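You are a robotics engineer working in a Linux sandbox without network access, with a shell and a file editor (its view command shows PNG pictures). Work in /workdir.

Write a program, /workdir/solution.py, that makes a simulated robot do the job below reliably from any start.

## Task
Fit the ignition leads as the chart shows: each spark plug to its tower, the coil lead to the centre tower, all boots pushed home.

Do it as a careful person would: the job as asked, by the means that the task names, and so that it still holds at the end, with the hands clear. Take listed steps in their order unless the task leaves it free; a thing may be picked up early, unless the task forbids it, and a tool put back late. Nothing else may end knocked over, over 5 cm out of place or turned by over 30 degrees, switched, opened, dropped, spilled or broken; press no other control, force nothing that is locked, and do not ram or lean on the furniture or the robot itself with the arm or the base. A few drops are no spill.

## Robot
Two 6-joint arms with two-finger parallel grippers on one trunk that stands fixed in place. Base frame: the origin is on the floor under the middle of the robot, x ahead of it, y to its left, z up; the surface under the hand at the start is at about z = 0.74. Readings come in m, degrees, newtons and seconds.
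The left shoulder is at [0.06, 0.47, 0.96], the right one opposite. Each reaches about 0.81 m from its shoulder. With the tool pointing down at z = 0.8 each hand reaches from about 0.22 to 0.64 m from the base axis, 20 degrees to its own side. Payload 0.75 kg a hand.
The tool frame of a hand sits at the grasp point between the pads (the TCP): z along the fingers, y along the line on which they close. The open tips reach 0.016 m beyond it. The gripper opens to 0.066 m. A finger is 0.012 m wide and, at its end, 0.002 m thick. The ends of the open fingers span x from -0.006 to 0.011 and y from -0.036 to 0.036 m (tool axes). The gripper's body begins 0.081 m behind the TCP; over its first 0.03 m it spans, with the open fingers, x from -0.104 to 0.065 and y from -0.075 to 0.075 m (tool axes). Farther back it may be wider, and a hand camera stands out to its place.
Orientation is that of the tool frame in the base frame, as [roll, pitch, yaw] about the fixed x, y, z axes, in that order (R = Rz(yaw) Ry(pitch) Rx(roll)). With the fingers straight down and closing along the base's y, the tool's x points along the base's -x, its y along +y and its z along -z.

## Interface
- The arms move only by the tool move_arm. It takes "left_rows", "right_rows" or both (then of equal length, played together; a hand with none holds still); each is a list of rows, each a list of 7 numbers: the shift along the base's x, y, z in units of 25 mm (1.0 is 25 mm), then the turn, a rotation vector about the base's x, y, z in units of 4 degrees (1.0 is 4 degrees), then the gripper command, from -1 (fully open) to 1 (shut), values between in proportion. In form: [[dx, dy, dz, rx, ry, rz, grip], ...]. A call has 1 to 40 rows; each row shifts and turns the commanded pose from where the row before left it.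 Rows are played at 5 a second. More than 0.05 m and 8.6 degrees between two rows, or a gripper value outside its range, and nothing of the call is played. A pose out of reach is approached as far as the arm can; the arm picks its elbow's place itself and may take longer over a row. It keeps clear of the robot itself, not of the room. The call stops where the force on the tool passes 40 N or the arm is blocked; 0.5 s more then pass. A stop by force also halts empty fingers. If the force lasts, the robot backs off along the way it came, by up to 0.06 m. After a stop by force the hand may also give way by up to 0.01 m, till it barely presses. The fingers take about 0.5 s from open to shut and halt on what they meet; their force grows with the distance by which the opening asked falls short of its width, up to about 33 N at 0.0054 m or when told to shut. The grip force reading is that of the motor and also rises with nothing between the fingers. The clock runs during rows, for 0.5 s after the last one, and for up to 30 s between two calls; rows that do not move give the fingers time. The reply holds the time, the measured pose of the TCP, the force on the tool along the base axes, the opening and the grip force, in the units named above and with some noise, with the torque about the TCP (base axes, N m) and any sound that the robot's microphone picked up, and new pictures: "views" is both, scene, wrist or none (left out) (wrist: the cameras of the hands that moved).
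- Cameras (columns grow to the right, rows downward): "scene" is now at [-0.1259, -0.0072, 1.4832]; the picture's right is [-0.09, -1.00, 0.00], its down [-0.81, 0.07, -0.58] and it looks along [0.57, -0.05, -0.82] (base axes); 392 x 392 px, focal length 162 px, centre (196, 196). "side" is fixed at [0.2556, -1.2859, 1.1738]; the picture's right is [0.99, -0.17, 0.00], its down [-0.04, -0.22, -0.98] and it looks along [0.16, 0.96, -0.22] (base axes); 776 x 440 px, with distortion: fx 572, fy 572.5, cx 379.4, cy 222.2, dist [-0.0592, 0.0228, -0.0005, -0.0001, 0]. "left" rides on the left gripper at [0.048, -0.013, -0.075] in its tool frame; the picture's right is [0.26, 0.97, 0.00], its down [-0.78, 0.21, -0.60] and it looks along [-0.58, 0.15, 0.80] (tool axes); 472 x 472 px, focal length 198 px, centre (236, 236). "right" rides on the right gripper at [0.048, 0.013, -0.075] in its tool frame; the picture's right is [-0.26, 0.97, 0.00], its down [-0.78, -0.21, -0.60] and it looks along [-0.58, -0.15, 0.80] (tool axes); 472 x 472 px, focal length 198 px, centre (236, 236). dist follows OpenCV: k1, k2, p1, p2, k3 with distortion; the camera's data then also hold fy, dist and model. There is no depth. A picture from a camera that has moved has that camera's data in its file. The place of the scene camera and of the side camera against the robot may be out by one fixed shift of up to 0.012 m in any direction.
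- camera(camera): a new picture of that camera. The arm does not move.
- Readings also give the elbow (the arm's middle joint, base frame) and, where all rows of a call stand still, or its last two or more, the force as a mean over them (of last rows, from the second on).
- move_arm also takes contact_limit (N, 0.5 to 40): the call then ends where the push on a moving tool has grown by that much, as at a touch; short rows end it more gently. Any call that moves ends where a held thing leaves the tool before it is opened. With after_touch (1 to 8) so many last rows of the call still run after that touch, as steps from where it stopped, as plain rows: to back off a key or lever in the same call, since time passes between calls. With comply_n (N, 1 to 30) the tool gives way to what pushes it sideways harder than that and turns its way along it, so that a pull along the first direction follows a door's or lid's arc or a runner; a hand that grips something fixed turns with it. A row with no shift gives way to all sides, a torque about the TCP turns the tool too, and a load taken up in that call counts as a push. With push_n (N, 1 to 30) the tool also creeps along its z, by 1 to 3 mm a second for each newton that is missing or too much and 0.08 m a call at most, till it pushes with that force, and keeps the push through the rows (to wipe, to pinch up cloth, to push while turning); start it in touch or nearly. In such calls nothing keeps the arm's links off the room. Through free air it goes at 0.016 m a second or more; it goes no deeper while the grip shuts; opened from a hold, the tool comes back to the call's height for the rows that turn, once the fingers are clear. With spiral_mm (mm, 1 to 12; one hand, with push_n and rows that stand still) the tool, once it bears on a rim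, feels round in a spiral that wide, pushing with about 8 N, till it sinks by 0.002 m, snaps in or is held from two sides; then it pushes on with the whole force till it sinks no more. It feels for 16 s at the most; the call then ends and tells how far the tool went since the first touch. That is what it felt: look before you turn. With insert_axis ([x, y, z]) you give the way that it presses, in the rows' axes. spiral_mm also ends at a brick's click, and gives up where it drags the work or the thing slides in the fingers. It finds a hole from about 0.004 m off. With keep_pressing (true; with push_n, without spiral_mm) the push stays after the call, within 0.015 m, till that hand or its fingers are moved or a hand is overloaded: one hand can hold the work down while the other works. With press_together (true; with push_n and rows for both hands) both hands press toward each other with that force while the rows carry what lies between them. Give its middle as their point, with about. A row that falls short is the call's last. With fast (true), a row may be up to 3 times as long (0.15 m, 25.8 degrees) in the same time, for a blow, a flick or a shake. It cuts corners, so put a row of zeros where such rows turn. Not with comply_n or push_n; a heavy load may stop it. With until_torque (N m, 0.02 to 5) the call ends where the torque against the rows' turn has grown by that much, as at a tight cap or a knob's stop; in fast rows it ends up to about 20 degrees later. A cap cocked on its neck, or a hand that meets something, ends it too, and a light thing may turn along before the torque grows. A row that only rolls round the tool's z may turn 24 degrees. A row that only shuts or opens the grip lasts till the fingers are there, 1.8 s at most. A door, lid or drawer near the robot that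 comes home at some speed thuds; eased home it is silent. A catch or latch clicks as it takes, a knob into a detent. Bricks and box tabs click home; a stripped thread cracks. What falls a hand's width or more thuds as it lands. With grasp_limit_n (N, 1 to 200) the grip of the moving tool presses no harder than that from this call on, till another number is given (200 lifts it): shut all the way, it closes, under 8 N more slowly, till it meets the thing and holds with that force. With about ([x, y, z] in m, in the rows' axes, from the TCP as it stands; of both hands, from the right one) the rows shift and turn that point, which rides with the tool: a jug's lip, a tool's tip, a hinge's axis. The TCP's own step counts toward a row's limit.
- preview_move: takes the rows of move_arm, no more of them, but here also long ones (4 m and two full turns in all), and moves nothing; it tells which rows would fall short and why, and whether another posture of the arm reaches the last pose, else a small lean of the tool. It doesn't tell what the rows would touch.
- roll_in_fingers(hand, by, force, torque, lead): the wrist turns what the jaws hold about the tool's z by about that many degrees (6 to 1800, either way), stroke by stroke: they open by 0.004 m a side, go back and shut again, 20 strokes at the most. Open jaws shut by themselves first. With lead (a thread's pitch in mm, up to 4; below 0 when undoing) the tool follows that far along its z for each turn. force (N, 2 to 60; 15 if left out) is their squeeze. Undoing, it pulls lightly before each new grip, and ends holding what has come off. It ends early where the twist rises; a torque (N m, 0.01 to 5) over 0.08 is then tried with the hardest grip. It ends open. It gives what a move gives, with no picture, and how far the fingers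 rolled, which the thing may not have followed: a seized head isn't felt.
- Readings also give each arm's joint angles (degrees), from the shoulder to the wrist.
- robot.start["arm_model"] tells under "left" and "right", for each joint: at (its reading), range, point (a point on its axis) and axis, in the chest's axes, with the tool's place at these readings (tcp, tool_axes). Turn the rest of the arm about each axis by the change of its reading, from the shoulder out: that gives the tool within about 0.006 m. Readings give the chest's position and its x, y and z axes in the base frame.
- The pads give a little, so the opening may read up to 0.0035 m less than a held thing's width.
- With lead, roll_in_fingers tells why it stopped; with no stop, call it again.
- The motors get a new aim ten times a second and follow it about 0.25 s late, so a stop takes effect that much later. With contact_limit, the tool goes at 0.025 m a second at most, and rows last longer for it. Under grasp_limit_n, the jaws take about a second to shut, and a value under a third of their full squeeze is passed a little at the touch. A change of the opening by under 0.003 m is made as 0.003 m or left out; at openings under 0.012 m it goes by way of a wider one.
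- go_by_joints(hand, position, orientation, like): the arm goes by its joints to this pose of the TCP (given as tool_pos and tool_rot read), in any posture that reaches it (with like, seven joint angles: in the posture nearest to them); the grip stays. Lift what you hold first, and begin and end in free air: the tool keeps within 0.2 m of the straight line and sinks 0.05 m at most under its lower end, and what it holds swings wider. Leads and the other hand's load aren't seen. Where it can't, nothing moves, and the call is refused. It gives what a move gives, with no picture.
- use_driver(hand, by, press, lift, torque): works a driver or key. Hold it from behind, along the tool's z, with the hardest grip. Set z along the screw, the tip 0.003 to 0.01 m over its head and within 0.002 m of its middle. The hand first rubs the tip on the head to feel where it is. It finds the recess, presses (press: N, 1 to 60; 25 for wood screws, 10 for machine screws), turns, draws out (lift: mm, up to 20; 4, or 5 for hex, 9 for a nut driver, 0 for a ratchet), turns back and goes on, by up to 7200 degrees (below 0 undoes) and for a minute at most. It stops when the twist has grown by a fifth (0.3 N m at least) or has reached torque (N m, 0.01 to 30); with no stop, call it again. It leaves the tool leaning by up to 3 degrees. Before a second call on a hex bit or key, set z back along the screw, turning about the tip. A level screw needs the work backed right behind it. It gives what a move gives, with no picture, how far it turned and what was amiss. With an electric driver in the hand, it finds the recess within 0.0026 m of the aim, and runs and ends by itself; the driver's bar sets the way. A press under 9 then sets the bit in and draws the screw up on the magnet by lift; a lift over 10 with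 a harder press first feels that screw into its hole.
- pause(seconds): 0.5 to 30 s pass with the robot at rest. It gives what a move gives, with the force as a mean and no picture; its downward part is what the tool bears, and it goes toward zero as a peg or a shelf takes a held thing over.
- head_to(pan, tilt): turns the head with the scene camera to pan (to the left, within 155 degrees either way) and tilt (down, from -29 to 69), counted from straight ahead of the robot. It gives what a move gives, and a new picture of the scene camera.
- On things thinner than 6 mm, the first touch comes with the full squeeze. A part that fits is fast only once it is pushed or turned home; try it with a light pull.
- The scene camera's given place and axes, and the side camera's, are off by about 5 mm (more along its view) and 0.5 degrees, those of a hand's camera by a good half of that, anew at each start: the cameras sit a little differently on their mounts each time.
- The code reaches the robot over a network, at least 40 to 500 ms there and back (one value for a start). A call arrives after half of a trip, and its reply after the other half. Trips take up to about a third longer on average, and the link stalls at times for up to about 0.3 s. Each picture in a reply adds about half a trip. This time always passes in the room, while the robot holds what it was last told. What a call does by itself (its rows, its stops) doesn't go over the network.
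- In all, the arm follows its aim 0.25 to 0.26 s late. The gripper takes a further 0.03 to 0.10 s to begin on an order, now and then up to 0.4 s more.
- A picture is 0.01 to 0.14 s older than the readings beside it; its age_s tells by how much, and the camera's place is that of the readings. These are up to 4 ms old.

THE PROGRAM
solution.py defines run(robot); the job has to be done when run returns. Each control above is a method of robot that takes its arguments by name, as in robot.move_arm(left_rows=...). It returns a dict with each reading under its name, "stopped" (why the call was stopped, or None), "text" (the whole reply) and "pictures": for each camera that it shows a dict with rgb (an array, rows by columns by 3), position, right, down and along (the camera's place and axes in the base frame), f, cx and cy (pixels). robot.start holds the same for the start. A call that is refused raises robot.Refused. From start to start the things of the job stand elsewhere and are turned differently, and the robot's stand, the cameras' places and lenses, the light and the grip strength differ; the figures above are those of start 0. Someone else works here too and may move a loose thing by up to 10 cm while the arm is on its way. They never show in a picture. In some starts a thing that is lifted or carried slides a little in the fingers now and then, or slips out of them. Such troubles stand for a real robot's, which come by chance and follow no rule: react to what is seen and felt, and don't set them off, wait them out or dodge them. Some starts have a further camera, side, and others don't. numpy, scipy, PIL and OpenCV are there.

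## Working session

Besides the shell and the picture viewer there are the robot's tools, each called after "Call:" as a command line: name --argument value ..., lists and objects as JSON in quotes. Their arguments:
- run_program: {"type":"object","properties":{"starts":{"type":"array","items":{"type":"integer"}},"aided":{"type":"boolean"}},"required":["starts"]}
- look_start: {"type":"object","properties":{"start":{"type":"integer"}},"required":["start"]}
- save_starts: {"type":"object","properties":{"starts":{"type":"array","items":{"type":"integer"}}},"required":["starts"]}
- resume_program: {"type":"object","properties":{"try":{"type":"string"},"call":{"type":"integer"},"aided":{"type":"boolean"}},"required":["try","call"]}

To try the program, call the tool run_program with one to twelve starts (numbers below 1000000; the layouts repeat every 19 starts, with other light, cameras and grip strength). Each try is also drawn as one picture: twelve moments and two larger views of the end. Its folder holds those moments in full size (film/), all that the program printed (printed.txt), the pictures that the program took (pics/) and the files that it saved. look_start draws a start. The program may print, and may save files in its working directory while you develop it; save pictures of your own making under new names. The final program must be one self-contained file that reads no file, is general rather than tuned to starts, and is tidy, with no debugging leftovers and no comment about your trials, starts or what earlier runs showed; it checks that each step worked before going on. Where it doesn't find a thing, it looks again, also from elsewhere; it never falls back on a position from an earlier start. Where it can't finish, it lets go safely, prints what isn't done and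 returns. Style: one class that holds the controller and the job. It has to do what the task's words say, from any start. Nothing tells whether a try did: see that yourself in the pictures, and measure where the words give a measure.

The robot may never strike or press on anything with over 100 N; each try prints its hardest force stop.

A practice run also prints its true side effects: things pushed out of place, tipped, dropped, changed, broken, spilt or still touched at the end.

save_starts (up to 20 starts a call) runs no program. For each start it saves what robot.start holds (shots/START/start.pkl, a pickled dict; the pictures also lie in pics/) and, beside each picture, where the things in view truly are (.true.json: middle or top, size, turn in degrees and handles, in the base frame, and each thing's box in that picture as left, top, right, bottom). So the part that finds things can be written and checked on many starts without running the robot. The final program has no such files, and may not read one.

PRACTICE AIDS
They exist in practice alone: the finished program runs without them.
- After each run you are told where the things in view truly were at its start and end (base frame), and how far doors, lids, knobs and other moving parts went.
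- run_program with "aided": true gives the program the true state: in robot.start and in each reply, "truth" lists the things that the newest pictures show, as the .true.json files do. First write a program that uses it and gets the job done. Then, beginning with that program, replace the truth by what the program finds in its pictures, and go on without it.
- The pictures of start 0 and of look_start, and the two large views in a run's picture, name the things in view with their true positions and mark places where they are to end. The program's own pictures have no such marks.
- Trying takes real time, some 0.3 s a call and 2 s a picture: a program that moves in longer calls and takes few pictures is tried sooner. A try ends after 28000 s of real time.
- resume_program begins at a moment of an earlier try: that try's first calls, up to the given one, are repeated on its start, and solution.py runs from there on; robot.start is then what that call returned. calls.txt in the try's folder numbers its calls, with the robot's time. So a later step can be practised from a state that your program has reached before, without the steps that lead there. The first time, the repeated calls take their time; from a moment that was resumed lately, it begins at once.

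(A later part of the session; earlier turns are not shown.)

```bash
cd /workdir && cat src/f_chart.py src/g_plan.py
```

```text
def facing_chart(view):
    """The view as seen upright and square to the chart, which leans back behind the rig, with its paper white."""
    right, up = np.meshgrid(np.arange(-500, 500), np.arange(300, -300, -1))
    pixels = project(view, view.place + np.dstack([np.full(up.shape, 400), -right, up]) @ turn(Y, CHART_LEAN).T)
    colour = sample(view.colour * view.free[..., None], pixels)
    return colour / (cv2.dilate(cv2.blur(colour, (9, 9)), np.ones((121, 121))) + 0.01)


def holed_patches(colour, tint, count):
    """For each tinted patch with so many large holes: its brightness, and the holes as masks from left to right."""
    for level in (0.1, 0.17, 0.25, 0.35):
        mask = (tint > level).astype(np.uint8)
        for contour in cv2.findContours(mask, cv2.RETR_EXTERNAL, cv2.CHAIN_APPROX_SIMPLE)[0]:
            x, y, width, height = cv2.boundingRect(contour)
            if min(width, height) > 20:
                hull = cv2.fillConvexPoly(np.zeros((height, width), np.uint8), cv2.convexHull(contour) - [x, y], 1)
                gaps = cv2.erode(hull, disc(5), borderValue=0) & ~mask[y:y + height, x:x + width]
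                _, labels, stats, middles = cv2.connectedComponentsWithStats(gaps)
                holes = [labels == k for k in np.argsort(middles[:, 0]) if k and stats[k, 4] > 0.02 * hull.sum()]
                if len(holes) == count:
                    yield colour[y:y + height, x:x + width, 1], holes


def glyph(ink, field):
    """The largest figure that stands out within a field, as a vector that can be compared with others."""
    if not field.any() or not np.ptp(ink[field]):
        return np.zeros(256)
    labels = ndimage.label(field & (ink > (ink[field].min() + ink[field].max()) / 2))[0]
    figure = labels == np.bincount(labels[labels > 0]).argmax()
    rows, columns = np.nonzero(figure)
    size, centre = np.ptp(rows) + 3, (columns.mean(), (rows.min() + rows.max()) / 2)
    cut = cv2.getRectSubPix(figure.astype(np.float32), (size, size), centre)
    cut = cv2.GaussianBlur(cv2.resize(cut, (16, 16), interpolation=cv2.INTER_AREA), (0, 0), 0.6).ravel()
    return unit(cut - cut.mean())


def read_chart(views):
    """For the plugs from left to right, the way (left, up) from the cap's middle to the tower of the same number.

    The numbers in the chart's blue head are matched with those in its red cap. Gives None where there is doubt.
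    """
    on_plugs, on_towers, ways = [], [], np.array([(1, -1), (-1, -1), (1, 1), (-1, 1)])
    for colour in map(facing_chart, views):
        warmth = redness(colour[..., ::2])
        for bright, holes in holed_patches(colour, -warmth, 4):
            on_plugs.append([glyph(bright, hole) for hole in holes])
        for bright, holes in holed_patches(colour, warmth, 5):
            middles = np.array([ndimage.center_of_mass(hole)[::-1] for hole in holes])
            on_towers.append([glyph(-bright, ndimage.binary_erosion(holes[k], iterations=3))
                              for k in (-middles @ ways.T).argmax(0)])
    best, least = None, 0.88
    for plugs, towers in product(on_plugs, on_towers):
        alike = np.inner(plugs, towers)
        if len(set(alike.argmax(1))) == 4 and alike.max(1).min() > least:
            best, least = ways[alike.argmax(1)], alike.max(1).min()
    return best


# ---------------------------------------------------------------------------------------------- planning

def heading_of(direction):
    return np.degrees(np.arctan2(direction[1], direction[0]))


def wrapped(degrees):
    return (degrees + 180) % 360 - 180


def backed(pose, distance):
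    return pose[0] - distance * pose[1][:, 2], pose[1]


def raised(pose, height):
    """The pose, brought up to a height unless it is above it."""
    return np.r_[pose[0][:2], max(pose[0][2], height)], pose[1]


def in_tool(part, pose):
    """A part in the frame of a tool whose pads have shut on it, and so have set it straight between them."""
    tip, axis = (part.tip - pose[0]) @ pose[1], part.axis @ pose[1]
    return part_at(part.kind, tip * [1, 0, 1], axis * [1, 0, 1])


def in_room(held, pose):
    return part_at(held.kind, pose[0] + pose[1] @ held.tip, pose[1] @ held.axis)


def tool_for(held, tip, axis, roll=0.0):
    """The pose of the tool that gives a held part a place and an axis, rolled about this axis from upright."""
    across = Y * -np.sign(held.axis[0])
    R = turn(axis, roll) @ frame_along(axis) @ np.array([held.axis, across, np.cross(held.axis, across)])
    return tip - R @ held.tip, R


def obstacle(points, thickness, weight):
    """Rows of x, y, z, the radius of what is there, and how much it matters to touch it."""
    return np.column_stack([points, np.full(len(points), thickness), np.full(len(points), weight)])


def gripper_gap(points, opening):
    """How far points in the tool's frame are from the gripper."""
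    x, y, z = points[:, 0], np.abs(points[:, 1]) - opening / 2, points[:, 2]
    least_x, most_x, least_y, most_y = (np.interp(-z, -FINGER[:, 0], side) for side in FINGER.T[1:])
    beyond = np.maximum([least_x - x, least_y - y, FINGER[-1, 0] - z], [x - most_x, y - most_y, z - FINGER[0, 0]])
    fingers = norm(np.maximum(beyond, 0), axis=0) + np.minimum(beyond.max(0), 0)
    return np.minimum(fingers, clearance(map(box, GRIPPER), points))


def crowding(poses, opening, obstacles):
    """The cost of the gripper's worst brush with an obstacle in any of the poses."""
    worst = 0.0
    for place, R in poses:
        local = (obstacles[:, :3] - place) @ R
        near = (np.abs(local - [-0.025, 0, -0.1]) < [0.11, 0.095, 0.135]).all(1)
        gaps = gripper_gap(local[near], opening) - obstacles[near, 3]
        worst = max(worst, (obstacles[near, 4] * np.clip(1 - gaps / 0.006, 0, 3) ** 2).max(initial=0))
    return worst


def posture(arm, pose):
    """The joint angles with the elbow up that give a pose, or None where the arm cannot take it at ease."""
    toward = heading_of(pose[0] - arm.points[0])
    twist = wrapped(toward - heading_of(np.cross(pose[1][:, 1], Z)))
    q = inverse(arm, pose, np.radians([-arm.side * toward, 40, 60, 0, 80, -arm.side * twist]))
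    return q if q is not None and norm(forward(arm, q)[3][4] - arm.points[1]) < WRIST_REACH else None


def within_reach(arm, pose):
    """The pose, drawn toward the shoulder as far as the arm needs."""
    for share in np.arange(0, 0.4, 0.03):
        drawn = pose[0] + share * (arm.points[1] - pose[0]) * [1, 1, 0], pose[1]
        if posture(arm, drawn) is not None:
            return drawn
    return pose


def cheapest(arm, options, obstacles):
    """Of options with a cost, poses and an opening, the one that costs least with its crowding; None if all are bad.

    An option costs more for each time that the arm has failed with one like it.
    """
    best, least, obstacles = None, MOST_COST, np.vstack(obstacles)
    for option in sorted(options, key=lambda option: option.cost):
        if option.cost >= least:
            break
        place, R = option.poses[0]
        cost = option.cost + sum(norm(place - failed[0]) < 0.012 and norm(R - failed[1]) < 0.2 for failed in arm.failed)
        first = crowding(option.poses[:1], option.opening, obstacles)
        if cost + first < least:
            cost += max(first, crowding(option.poses[1:], option.opening, obstacles))
            if cost < least and all(posture(arm, pose) is not None for pose in option.poses[::2] + option.poses[-1:]):
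                best, least = option, cost
    if best:
        best.cost = least
    return best


def way_out(rig, pose, front):
    """Poses from a grasp back along the fingers, then toward the robot as far as front, and up."""
    place, R = backed(pose, HOVER)
    clear = raised((np.r_[min(place[0], front), place[1:]], R), rig.head[2] + 0.07)
    return [pose, backed(pose, HOVER / 2), (place, R), between((place, R), clear, 0.5)] + [
        raised(clear, height) for height in np.linspace(clear[0][2], rig.head[2] + 0.2, 4)]


def grasp_pose(rig, part, grasp):
    """The tool's pose for a grasp of a part, as deep as the bench allows, and how far the tips reach past its axis."""
    R, point = frame_along(part.axis) @ grasp.lean, part.tip - GRASP_DEPTH[part.kind] * part.axis
    tips = np.array([(x - 0.003, side * (grasp.opening / 2 + 0.002), 0) for x in FINGER[0, 1:3] for side in (1, -1)])
    room = clearance([rig.bench], point + tips @ R.T).min() + (0.001 if part.kind == "cable" else -0.001)
    bite = min(0.008, room / max(-R[2, 2], 0.3))
    return (point - R @ [0.003, 0, FINGER[0, 0] - bite], R), bite


def grasps_of(rig, arm, part, slant_costs, skews, outward, front):
    """The ways to take a part: with the fingers at a slant to its axis, skewed across it and rolled about it.

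    The wrist must be able to turn it outward by the short way.
    """
    toward, off = heading_of(part.tip - arm.points[0]), wrapped(heading_of(part.axis) - heading_of(outward))
    for slant, skew, roll in product(slant_costs, skews, (0, -8, 8, -16, 16)):
        askew, twist = np.radians(abs((skew + 90) % 180 - 90)), toward - wrapped(heading_of(outward) + skew)
        grasp = Record(part=part, lean=leaning(skew, 90 - slant, roll),
                       opening=(2 * radius(part) + 0.012 * np.sin(askew)) / np.cos(askew) + 0.013)
        pose, bite = grasp_pose(rig, part, grasp)
        cost = slant_costs[slant] + 2.5 * askew + 0.7 * (abs(skew) > 90) + abs(roll) / 30 + 1.5 * ramp(bite, 0.007, 0.002)
        if bite > 0.002 and abs(twist - off) < 168 and abs(twist) < (175 if abs(skew) < 15 else 160):
            yield Record(**vars(grasp), cost=cost, poses=way_out(rig, pose, front))


def held_at(kind, slant):
    """A boot in the tool's frame, as it is held with the fingers at a slant to its axis."""
    axis = turn(Y, -slant) @ Z
    return part_at(kind, [0.003, 0, FINGER[0, 0] - 0.007] + GRASP_DEPTH[kind] * axis, axis)


def pushing_pose(held, socket, depth, roll):
    """The tool's pose when the held boot's mouth is a depth past the tip of a plug or tower."""
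    return tool_for(held, socket.tip - depth * socket.axis, -socket.axis, roll)


def through(socket, boot):
    """The socket, shifted sideways into the middle of that length of a boot which is on it."""
    inside = boot.tip - (socket.tip - boot.tip) @ socket.axis / 2 * boot.axis
    return part_at(socket.kind, inside + (socket.tip - inside) @ socket.axis * socket.axis, socket.axis)


def pushes_of(rig, held, socket):
    """The ways to push a held boot home: with the gripper rolled to either side about it."""
    for roll in range(-45, 76, 5):
        home, wait = (pushing_pose(held, socket, depth, roll) for depth in (HOME_DEPTH[held.kind], -0.025))
        yield Record(roll=roll, cost=abs(roll) / 100, opening=2 * radius(held) + 0.002,
                     poses=[home, backed(home, HOVER / 2), backed(home, HOVER), wait, raised(wait, wait[0][2] + 0.05)])


def from_coil(lead):
    return any(end.kind == "coil" for end in lead.ends.values())


def outward(lead, kind):
    """The way that a loose boot should point: from there it is turned to its socket with no twist in the cable."""
    return unit(Y - X) if from_coil(lead) else Y * SIDE[HAND_FOR[kind]]


def is_fitted(lead):
    return len(lead.ends) == 2 and all(end.fixed for end in lead.ends.values())


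def lead_obstacles(lead):
    """A lead as obstacles. The cable of one that is fitted stands clear of the bench, and gives way."""
    cable = np.vstack([lead.course, (lead.course[1:] + lead.course[:-1]) / 2])
    return np.vstack([obstacle(cable, CABLE_RADIUS, 0.15 if is_fitted(lead) else 2)]
                     + [obstacle(core(end), radius(end), 6 if end.fixed else 3) for end in lead.ends.values()])


def free_spot(rig, boot, across, above, below):
    """A place for a boot's middle before the rig, near a given y, clear of other leads and not across those above."""
    now, left = middle(boot), across - rig.head[1]
    spots = box_points((rig.edge + 0.025, left - 0.045, radius(boot)), (-0.068, left + 0.046, radius(boot) + 0.001), 0.005)
    spots = rig.head + spots.reshape(-1, 3) @ rig.frame.T
    costs = 6 * np.abs(spots[:, 0] - now[0]) + 15 * np.abs(spots[:, 1] - across)
    for lead, crossing_cost in [(lead, 2) for lead in above] + [(lead, 0.2) for lead in below]:
        others, points = lead_obstacles(lead), spine(lead)
        offsets = np.abs(spots[:, None] - others[:, :3]) - [0, 0.025, 0]
        gaps = norm(np.maximum(offsets, 0), axis=-1) - others[:, 3] - radius(boot)
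        costs += (others[:, 4] * ramp(gaps, 0.016, 0) ** 2).max(1)
        ys, xs = points[np.argsort(points[:, 1])].T[1::-1]
        costs += crossing_cost * ((spots[:, 0] > np.interp(spots[:, 1], ys, xs)) != (now[0] > np.interp(now[1], ys, xs)))
    return spots[costs.argmin()]
```

```bash
cd /workdir && cat dev/dbg.py dev/x4.py dev/x5.py dev/dv.py dev/lg.sh dev/ed.py; ls runs
```

```text
import pickle, time, traceback, builtins
np.set_printoptions(precision=4, suppress=True, linewidth=170)
_out = None
def log(*a):
    global _out
    if _out is None: _out = open('log.txt', 'w')
    builtins.print(*a, file=_out, flush=True)
def mm(v): return '[' + ' '.join(f'{x*1000:.1f}' for x in np.ravel(v)) + ']'
def cm(v): return '[' + ' '.join(f'{x*1000:.0f}' for x in np.ravel(v)) + ']'
def print(*a): log('PRINT', *a); builtins.print(*[str(x)[:90] for x in a])
def bdesc(b): return f"{b.kind[0]}{cm(middle(b) if b.kind != 'cable' else b.tip)}h{heading_of(b.axis):.0f}e{np.degrees(np.arcsin(b.axis[2])):.0f}" + ('F' if b.fixed else f"s{getattr(b, 'sureness', 0):.2f}")
class Dbg(LeadFitter):
    def __init__(s, robot):
        s.shots = []; s.data = dict(stocks=[], moves=[], films=[]); s.tag = ''; s.verbose = False
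        super().__init__(robot)
    def L(s, *a): log(f"{s.reading['t']:6.1f}", *a)
    def note(s, r):
        super().note(r)
        t = r.get('text', '')
        extra = [l for l in t.split('\n') if not any(l.startswith(k) for k in ('stops so far', 't:', 'left_', 'right_', 'left joints', 'right joints', 'chest', 'head pan', 'truth', 'picture', 'Picture'))]
        if any(extra) or r.get('stopped'): s.L('   [reply]', r.get('stopped'), [e[:160] for e in extra if e])
        return r
    def look(s, *hands):
        V = super().look(*hands)
        for v in V:
            v.n = len(s.shots); v.t = s.reading.get('t'); v.truth = s.reading.get('truth'); v.tag = s.tag; v.held = s.arms[v.hand].held
            s.shots.append({k: getattr(v, k) for k in 'hand postures q opening rgb f centre read_place read_axes place axes tool n t truth tag held'.split()})
        return V
    def follow(s, paths, *a, **k):
        super().follow(paths, *a, **k)
        for h in paths:
            arm = s.arms[h]; g = forward(arm, arm.goal + arm.errors[:6])[:2]; p, R = s.pose(h)
            s.data['moves'].append((s.reading['t'], h, s.tag, arm.q.copy(), arm.command, s.reading[h + '_force'], s.reading[h + '_moment'], s.opening(h), arm.bias.copy()))
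            if s.verbose: s.L('     ', s.tag, h[0], 'at', cm(p), 'err', mm(p - g[0]), np.degrees(spin_between(g[1], R)).round(1), 'F', np.round(s.reading[h + '_force']), 'op', s.opening(h))
    def film(s, tag):
        s.data['films'].append((s.reading['t'], tag, s.robot.camera(camera='scene')['pictures']['scene']['rgb']))
    def staged(name, verbose=False):
        def f(s, *a, **k):
            old = s.tag, s.verbose; s.tag, s.verbose = name, verbose
            try: return getattr(LeadFitter, name)(s, *a, **k)
            finally: s.tag, s.verbose = old
        return f
    for _n in ('survey', 'travel'): locals()[_n] = staged(_n)
    for _n in ('lift_lead', 'release', 'put_down'): locals()[_n] = staged(_n, True)
    def take_stock(s, *a, **k):
        t = time.process_time(); Dbg.staged('take_stock')(s, *a, **k)
        s.L('STOCK', len(s.data['stocks']), f'cpu {time.process_time()-t:.0f}s views', s.views[0].n, '-', s.views[-1].n)
        for l in s.leads: log('        ', f'{l.doubt:3.0f}', *map(bdesc, l.ends.values()))
        s.data['stocks'].append(([v.n for v in s.views], [dict(course=l.course, doubt=l.doubt, ends={k: vars(e) for k, e in l.ends.items()}) for l in s.leads]))
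    def pick(s, grasps):
        for h, g in grasps.items():
            R = g.poses[0][1]; s.L('PICK', h, bdesc(g.part), f'cost {g.cost:.1f} slant {angle(R[:,2], g.part.axis):.0f} head {heading_of(np.cross(R[:,1],Z)):.0f} roll {np.degrees(np.arcsin(R[2,1])):.0f} front {g.poses[-1][0][0]:.3f}')
        try: Dbg.staged('pick', True)(s, grasps)
        finally:
            for h in grasps:
                H = s.arms[h].held
                if H: s.L('   held', h, mm(H.tip - GRASP_DEPTH[H.kind] * H.axis), f'slant {angle(H.axis, Z):.0f}', s.opening(h))
            s.tag = 'picked'; s.look(*grasps)
    def drag(s, lead, kind, grasp, spot):
        s.L('DRAG', bdesc(lead.ends[kind]), '->', cm(spot)); Dbg.staged('drag', True)(s, lead, kind, grasp, spot)
    def fit(s, job, *a):
        s.L('FIT', job.name); Dbg.staged('fit', True)(s, job, *a)
    def push_home(s, job, kind, roll):
        s.L('PUSH', kind, roll); s.film('push')
        try: Dbg.staged('push_home', True)(s, job, kind, roll)
        finally: s.tag = 'pushed'; s.look(HAND_FOR[kind])
    def lean(s, hand, pose, force=np.zeros(3)):
        try: super().lean(hand, pose, force)
        finally:
            so = s.socket; fr = frame_along(-so.axis); b = s.held_part(hand)
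            f = f'{norm(force):.0f}'
            if norm(force) > 5 and not (s.forces and s.forces[-1].endswith(':' + f)) and not (s.snapped and s.forces and s.forces[-1] == '!'): s.forces.append(f'{(b.tip - so.tip) @ fr[:, 0] * 1000:.0f}:{f}')
            if s.snapped and '!' not in s.forces: s.forces.append('!')
            s.L('      lean', f'{norm(force):.0f}N', 'mouth', mm((b.tip - so.tip) @ fr), 'F', (np.array(s.reading[hand + '_force']) @ fr).round(0), 'op', s.opening(hand))
    def press(s, hand, socket, aim, roll):
        s.socket = socket; H = s.arms[hand].held; d0 = s.depth(hand, socket); s.forces = []
        r = super().press(hand, socket, aim, roll)
        s.L('   PRESS', hand, f'from {d0*1000:.0f} to {s.depth(hand, socket)*1000:.1f} on', r, 'snapped', s.snapped, ' '.join(s.forces)); return r
    def sight(s, hand, widely=False):
        H = s.arms[hand].held; tag = s.tag; s.tag = 'sight' + 'W' * widely
        super().sight(hand, widely); s.tag = tag; N = s.arms[hand].held
        T = [b for b in s.reading.get('truth') or [] if 'boot' in b['name']]; b = s.held_part(hand); c = b.tip - SHAPES[b.kind][-1, 0] / 2 * b.axis
        if T:
            B = min(T, key=lambda t: norm(t['centre'] - c)); tr = f"true {cm((B['centre'] - c) @ frame_along(b.axis))} tilt {B['tilt'] - angle(b.axis, -Z):.0f}"
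        s.L('   SIGHT' if widely else '      sight', hand[0], mm((N.tip - GRASP_DEPTH[N.kind] * N.axis)[::2]), f'slant {angle(N.axis, Z):.0f} moved', mm(((N.tip - H.tip) @ frame_along(H.axis))[::2]), f"f{getattr(N, 'found', 0):.2f}" + 'OLD' * (N is H), tr if T else '')
    def tug(s):
        a = norm(s.span())
        try: super().tug()
        finally: s.L('   TUG', f'{a*1000:.0f} -> {norm(s.span())*1000:.0f}', *(np.round(s.reading[h + '_force']) for h in HANDS))
    def plan_fitting_grasp(s, lead, kind, socket):
        g = super().plan_fitting_grasp(lead, kind, socket); s.L('   plan', bdesc(lead.ends[kind]), g and round(g.cost, 1)); return g
    def dump(s):
        pickle.dump(dict(views=s.shots, arms={h: vars(a) for h, a in s.arms.items()}, table=s.table, data=s.data,
                         rig=getattr(s, 'rig', None), jobs=getattr(s, 'jobs', None), start={k: v for k, v in s.robot.start.items() if k != 'pictures'}), open('dump.pkl', 'wb'))
def run(robot):
    s = Dbg(robot)
    try: experiment(s)
    except Exception: log(traceback.format_exc()); builtins.print(traceback.format_exc()[-400:])
    finally: s.dump()
def restore(robot, run):
    D = pickle.load(open(f'/workdir/runs/{run}/dump.pkl', 'rb')); t = robot.start['t'] + 0.05
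    s = Dbg.__new__(Dbg); s.shots = []; s.data = dict(stocks=[], moves=[], films=[]); s.tag = ''; s.verbose = False
    now = robot.start; robot_start = D['start']
    class R0: start = robot_start
    LeadFitter.__init__(s, R0); s.robot = robot; s.reading = now; s.table = D['table']; s.rig = D['rig']; s.jobs = D['jobs']; s.forces = []
    s.rig.post = np.r_[s.jobs[3].sockets['red'].tip[:2], s.table]
    for h, arm in s.arms.items():
        for k in ('errors', 'white', 'limits'): setattr(arm, k, D['arms'][h][k])
        arm.q = s.read_joints(h, arm); arm.goal = arm.q.copy()
        m = [m for m in D['data']['moves'] if m[1] == h and m[0] <= t][-1]; arm.command, arm.bias = m[4], m[8]
        v = [v for v in D['views'] if v['hand'] == h and v['t'] <= t][-1]
        arm.held = v['held'] if s.opening(h) < 0.021 else None
        arm.grip = 1.0 if arm.held else 1 - 2 * s.opening(h) / FULL_OPENING
    s.D = D
    return s
def true_boot(s, hand, socket):
    v = s.look(hand)[0]; fr = frame_along(-socket.axis)
    B = min((b for b in v.truth if 'boot' in b['name']), key=lambda b: norm(b['centre'] - socket.tip))
    out = f"true {mm((B['centre'] - socket.tip) @ fr)} yaw {B['yaw']} tilt {B['tilt']}"
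    H = s.arms[hand].held
    if H:
        N = refit_held([v], v.tool, H); out += f" slip {mm([(N.tip - H.tip) @ H.axis])} slant {angle(N.axis, Z):.1f} f{N.found:.2f}"
    s.L('          ', out)
def experiment(s):
    s.run()
RUN='011_start5'
def run(robot):
    s = restore(robot, RUN)
    try: experiment(s)
    except Exception: log(traceback.format_exc()); builtins.print(traceback.format_exc()[-400:])
    finally: s.dump()
def experiment(s):
    job = s.jobs[0]; job.boots = {}
    p = job.sockets['black']; ax = plug_axis(heading_of(-p.axis)); job.sockets['black'] = part_at('plug', p.tip - 0.018 * p.axis + 0.018 * ax, ax)
    rolls = {k: min(range(-45, 76, 5), key=lambda r: norm(pushing_pose(s.arms[h].held, job.sockets[k], -0.025, r)[1] - s.pose(h)[1])) for k, h in HAND_FOR.items()}
    s.L(s.robot.preview_move(left_rows=[[0,0,4,0,0,0,1.0],[-9,3,0,0,0,0,1.0],[0,0,-6,0,0,0,1.0],[5,0,0,0,0,0,1.0]]))
    s.L(s.robot.preview_move(left_rows=[[0,0,4,0,0,0,1.0]]))
    s.carry(right=[raised(s.pose('right'), s.pose('right')[0][2] + 0.05)])
    s.push_home(job, 'black', rolls['black'])
    s.watch_cap()
    s.push_home(job, 'red', rolls['red'])
    s.withdraw(*HANDS)
import sys, glob, pickle, time
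sys.path.insert(0,'/workdir/dev')
from prog import *
import prog
from tb import sheet
np.set_printoptions(precision=4, suppress=True, linewidth=170)
def load(run=None):
    d=sorted(glob.glob(f'/workdir/runs/*{run or ""}*/dump.pkl'))[-1] if not (run and run.startswith('/')) else run
    D=pickle.load(open(d,'rb'))
    s=LeadFitter.__new__(LeadFitter); s.arms={h:Record(**a) for h,a in D['arms'].items()}; s.table=D['table']; s.data=D['data']; s.dir=d[:-9]
    V=[Record(**v,features=None) for v in D['views']]
    for v in V:
        if not hasattr(v,'postures'): v.postures={w.hand:w.q for w in V if w.t==v.t}; v.postures.setdefault(OTHER[v.hand],s.arms[OTHER[v.hand]].q)
    for h,a in s.arms.items(): a.white=getattr(a,'white',np.float32(128)); a.side=SIDE[h]
    for v in V: s.place_view(v)
    if np.ndim(a.white)==0: s.balance_colours(V[:16])
    return s,V
def plane(v,o,ex,ey,w,h,res):
    G=np.array(o)+np.arange(w)[None,:,None]*res*np.array(ex)+np.arange(h)[:,None,None]*res*np.array(ey)
    return sample(v.rgb,project(v,G))
def grid(im,step):
    im=im.copy()
    for k in range(0,im.shape[1],step): im[::4,k]=(0,255,0) if k%(5*step) else (255,255,0)
    for k in range(0,im.shape[0],step): im[k,::4]=(0,255,0) if k%(5*step) else (255,255,0)
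    return im
def bright(im,g=.6): return (255*(im/255.)**g).astype(np.uint8)
import json
def true_boots(T):
    """(kind, centre, axis toward the mouth) from a truth list"""
    out=[]
    for t in T:
        if 'boot' in t['name']: out.append(t)
    return out
def shot_truth(st):
    seen={}
    for f in glob.glob(f'/workdir/shots/{st%19}/pics/*.true.json'):
        for t in json.load(open(f))['things']: seen[(t['name'],tuple(t['centre']))]=t
    return list(seen.values())
def draw_part(im,v,p,col=(0,255,0),sc=1,org=(0,0)):
    pts,_=outline(v,p)
    for u in (project(v,p.tip+pts)+.5-org)*sc-.5:
        if np.abs(u).max()<5000: cv2.circle(im,tuple(np.int32(u*16)),12,col,-1,cv2.LINE_AA,4)
def zoom(v,parts,half=40,sc=4,g=.7,at=None):
    c=project(v,parts[0].tip-.02*parts[0].axis) if at is None else np.array(at); o=np.int32(np.clip(c,half,472-half))-half
    im=cv2.resize(bright(v.rgb[o[1]:o[1]+2*half,o[0]:o[0]+2*half],g),None,fx=sc,fy=sc,interpolation=cv2.INTER_CUBIC)
    for p,col in zip(parts,[(0,255,0),(0,255,255),(255,0,255),(255,255,0)]*9): draw_part(im,v,p,col,sc,o)
    return im

def rigged(run):
    s,V=load(run); f=f'{s.dir}/rig.pkl'
    import os
    if not os.path.exists(f):
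        pts=s.calibrate(V[:24]); c=find_cap(V[:24]); r=find_plug_row(V[:24],c)
        P=fit_parts(V[:24],[part_at('plug',p,r.axis) for p in r.tips],(.004,.003,.002,.001))
        pickle.dump((pts,c,P,s.table,{h:a.errors for h,a in s.arms.items()}),open(f,'wb'))
    s.pts,s.cap,s.plugs,s.table,E=pickle.load(open(f,'rb'))
    for h in E: s.arms[h].errors=E[h]
    for v in V: s.place_view(v)
    s.rig=model_rig(s.plugs,s.cap,s.table,s.pts)
    return s,V
def mosaic(s,V,res=.0016,w=640,h=260,o=(.62,.5)):
    G=np.array([*o,s.table+.004])+np.arange(w)[None,:,None]*res*-Y+np.arange(h)[:,None,None]*res*-X
    acc=np.zeros((h,w,3));wt=np.zeros((h,w))+1e-6
    for v in V:
        p=project(v,G); f=sample(v.free,p)/norm(G-v.place,axis=-1)**6
        acc+=sample(v.rgb,p)*f[...,None]; wt+=f
    return bright((acc/wt[...,None]).astype(np.uint8),.8), (lambda P:(np.array(o)-np.asarray(P)[...,:2])[...,::-1]/res)
COLS=[(0,255,0),(0,255,255),(255,0,255),(255,255,0),(0,80,255),(255,255,255),(0,0,0)]*3
def draw_leads(im,px,L):
    for l,c in zip(L,COLS):
        cv2.polylines(im,[np.int32(px(l.course)*16)],False,c,1,cv2.LINE_AA,4)
        for e in (l.black,l.red):
            if e is not None: cv2.line(im,*[tuple(np.int32(px(q)*16)) for q in (e.tip,rear(e))],c,3,cv2.LINE_AA,4)
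def full(run):
    import __main__
    d=sorted(glob.glob(f'/workdir/runs/*{run}/dump.pkl'))[-1]; D=pickle.load(open(d,'rb'))
    s=LeadFitter.__new__(LeadFitter); s.arms={h:Record(**a) for h,a in D['arms'].items()}; s.table=D['table']; s.data=D['data']; s.dir=d[:-9]; s.rig=D['rig']; s.jobs=D['jobs']
    class Lazy(list):
        def __getitem__(L,k):
            if isinstance(k,slice): return [L[i] for i in range(*k.indices(len(L)))]
            v=list.__getitem__(L,k)
            if not hasattr(v,'free'): s.place_view(v)
            return v
    V=Lazy(Record(**v,features=None) for v in D['views'])
    s.stocks=[(ns,[Record(course=l['course'],doubt=l['doubt'],ends={k:Record(**e) for k,e in l['ends'].items()}) for l in L]) for ns,L in s.data['stocks']]
    return s,V
def draw_leads(im,px,L):
    for l,c in zip(L,COLS):
        cv2.polylines(im,[np.int32(px(l.course)*16)],False,c,1,cv2.LINE_AA,4)
        for e in l.ends.values(): cv2.line(im,*[tuple(np.int32(px(q)*16)) for q in (e.tip,rear(e))],c,2,cv2.LINE_AA,4)
def stock_sheet(run,which=None,name='mos',cols=3):
    s,V=full(run); ims=[];lab=[]
    for k,(ns,L) in enumerate(s.stocks):
        if which is None or k in which:
            im,px=mosaic(s,[V[n] for n in ns],.0022,430,170,(.57,.47)); draw_leads(im,px,L); ims.append(im); lab.append(k)
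    if name: sheet(ims,cols,name,labels=lab)
    return ims,lab
#!/bin/bash
# compact log: lg.sh RUN [from] [to]
grep -v '^ *[0-9.]*       ' /workdir/runs/*$1/log.txt | grep -v 'heard: snap' | awk -v a=${2:-0} -v b=${3:-99999} '{if ($1+0>0 && $1 ~ /^[0-9]+\.[0-9]$/) t=$1+0; if (t>=a && t<=b) print}' | tr -s ' ' | cut -c1-${W:-135}
def sub(f,a,b,n=1):
    t=open(f).read(); assert t.count(a)>=1,(f,a); open(f,'w').write(t.replace(a,b) if n==0 else t.replace(a,b,n))
def cut(f,a,b,new):
    t=open(f).read(); i=t.index(a); j=t.index(b,i) if b else len(t); open(f,'w').write(t[:i]+new+t[j:])
002_start0
003_start10
003_start4
004_start4
005_start4
006_start4
007_start11
007_start13
007_start14
007_start16
007_start2
007_start3
007_start5
007_start7
008_start3
009_start0
009_start14
009_start4
009_start7
010_start4
010_start5
010_start7
011_start0
011_start4
011_start5
011_start7
012_start0
013_start0
014_start0
015_start5
```

View /workdir/runs/011_start7/film.png

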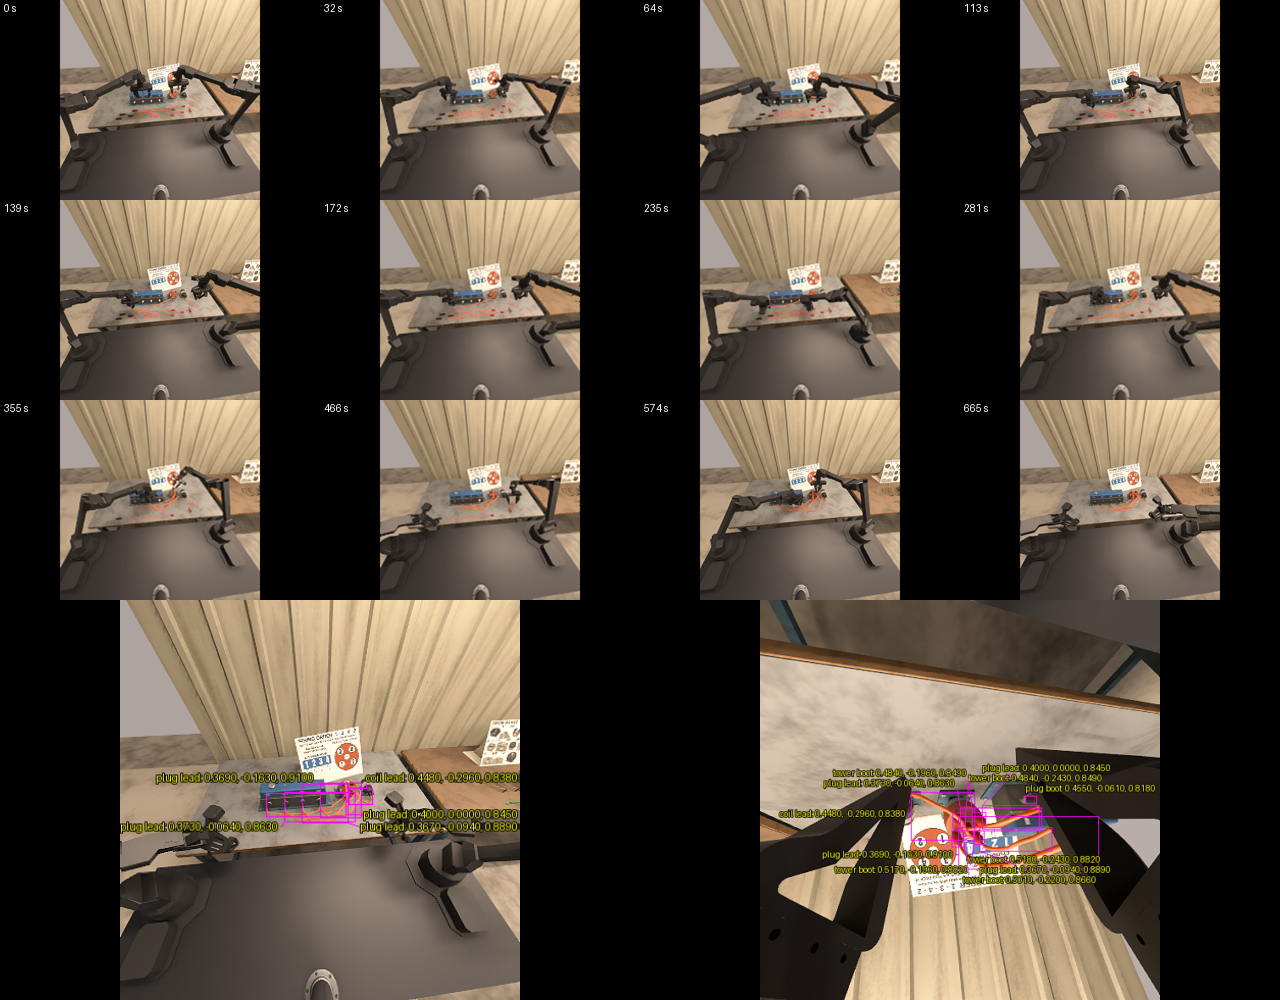

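```bash
cd /workdir && ls runs/011_start7 && W=150 dev/lg.sh 011_start7 | head -120
```

```text
calls.txt
dump.pkl
film
film.png
log.txt
pics
printed.txt
solution.py
 70.0 STOCK 0 cpu 11s views 24 - 35
 70.0 plan r[421 -327 746]h-92e3s0.95 2.3
 70.0 plan b[419 216 748]h90e-0s0.96 0.6
 70.0 FIT the lead of plug 1
 70.0 PICK right r[421 -327 746]h-92e3s0.95 cost 2.3 slant 53 head -79 roll 7 front 0.409
 70.0 PICK left b[419 216 748]h90e-0s0.96 cost 0.6 slant 60 head 90 roll -8 front 0.412
 97.5 held right [4.8 0.0 10.9] slant 52 0.0124
 97.5 held left [4.3 -0.0 8.6] slant 60 0.017
 103.5 TUG 458 -> 485 [ 4. -8. -3.] [ 3. 7. -3.]
 112.5 PUSH red -15
 130.2 PRESS right held [4.9 0.2 11.6] slant 51 most 18 from -6.6 to 13.1 stuck 6.4 snapped True
 138.4 PUSH black 0
 159.3 PRESS left held [4.1 -0.7 9.6] slant 61 most 18 from -7.1 to 23.2 stuck 21.1 snapped False
 175.2 PRESS left held [-24.1 0.4 23.0] slant 61 most 30 from 21.9 to 28.4 stuck 22.3 snapped True
 202.8 STOCK 1 cpu 11s views 44 - 55
 202.8 plan r[381 -204 747]h-94e-0s0.95 1.6
 202.8 plan b[387 338 749]h89e-1s0.94 0.1
 202.8 FIT the lead of plug 2
 202.8 PICK right r[381 -204 747]h-94e-0s0.95 cost 1.6 slant 55 head -94 roll 0 front 0.301
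 202.8 PICK left b[387 338 749]h89e-1s0.94 cost 0.1 slant 60 head 89 roll 0 front 0.301
 230.6 held right [3.0 0.0 7.6] slant 55 0.0127
 230.6 held left [2.5 0.0 8.5] slant 60 0.017
 236.6 TUG 459 -> 485 [ 4. -6. -2.] [ 4. 9. -2.]
 244.8 PUSH red 20
 259.1 PRESS right held [3.6 0.1 8.3] slant 54 most 18 from -5.1 to 14.4 stuck None snapped True
 266.7 PUSH black 0
 286.7 PRESS left held [2.0 -0.5 9.0] slant 61 most 18 from -6.4 to 29.7 stuck 22.5 snapped True
 315.2 STOCK 2 cpu 11s views 64 - 75
 315.2 plan r[346 -291 747]h-91e-2s0.89 0.7
 315.2 plan b[360 251 748]h88e-1s0.91 2.0
 315.2 FIT the lead of plug 3
 315.2 PICK right r[346 -291 747]h-91e-2s0.89 cost 0.7 slant 75 head -91 roll 0 front 0.271
 315.2 PICK left b[360 251 748]h88e-1s0.91 cost 2.0 slant 60 head 88 roll 0 front 0.271
 342.8 held right [2.8 0.0 8.4] slant 75 0.0124
 342.8 held left [2.3 0.0 11.5] slant 60 0.0167
 348.8 TUG 469 -> 486 [ 4. -6. -3.] [ 4. 6. -2.]
 356.9 PUSH red 35
 374.8 PRESS right held [-0.1 0.2 7.7] slant 72 most 18 from -4.7 to 17.0 stuck 11.8 snapped True
 384.4 PUSH black -5
 402.8 PRESS left held [1.3 -1.0 12.5] slant 61 most 18 from -7.3 to 23.0 stuck 21.0 snapped False
 419.4 PRESS left held [-24.2 0.6 22.9] slant 61 most 30 from 20.4 to 27.3 stuck 20.9 snapped True
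 447.9 STOCK 3 cpu 10s views 84 - 95
 447.9 plan r[354 -377 746]h175e1s0.97 0.6
 447.9 FIT the coil lead
 447.9 PICK right r[354 -377 746]h175e1s0.97 cost 0.6 slant 60 head 175 roll 0 front 0.391
 475.4 held right [3.4 -0.0 6.8] slant 60 0.0127
 487.0 PUSH red 45
 503.0 PRESS right held [3.4 -0.0 6.8] slant 60 most 18 from -6.6 to 15.0 stuck 11.2 snapped True
 531.9 STOCK 4 cpu 9s views 100 - 111
 531.9 plan r[321 -178 748]h-92e0s0.94 1.4
 531.9 plan b[339 364 749]h88e-0s0.94 1.3
 531.9 FIT the lead of plug 4
 531.9 PICK right r[321 -178 748]h-92e0s0.94 cost 1.4 slant 55 head -92 roll 0 front 0.245
 531.9 PICK left b[339 364 749]h88e-0s0.94 cost 1.3 slant 60 head 88 roll 0 front 0.245
 559.2 held right [2.8 -0.0 8.6] slant 55 0.0124
 559.2 held left [3.9 -0.0 8.6] slant 60 0.017
 565.2 TUG 457 -> 485 [ 3. -6. -3.] [ 3. 10. -2.]
 573.8 PUSH red 0
 590.6 PRESS right held [2.8 -0.0 8.6] slant 55 most 18 from -6.5 to 14.4 stuck 8.9 snapped True
 598.6 PUSH black -30
 619.0 PRESS left held [3.2 -0.6 9.3] slant 61 most 18 from -6.7 to 26.8 stuck 21.5 snapped False
 635.1 PRESS left held [-24.1 0.3 23.1] slant 61 most 30 from 21.7 to 23.2 stuck 24.0 snapped True
 664.4 STOCK 5 cpu 8s views 120 - 131
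```

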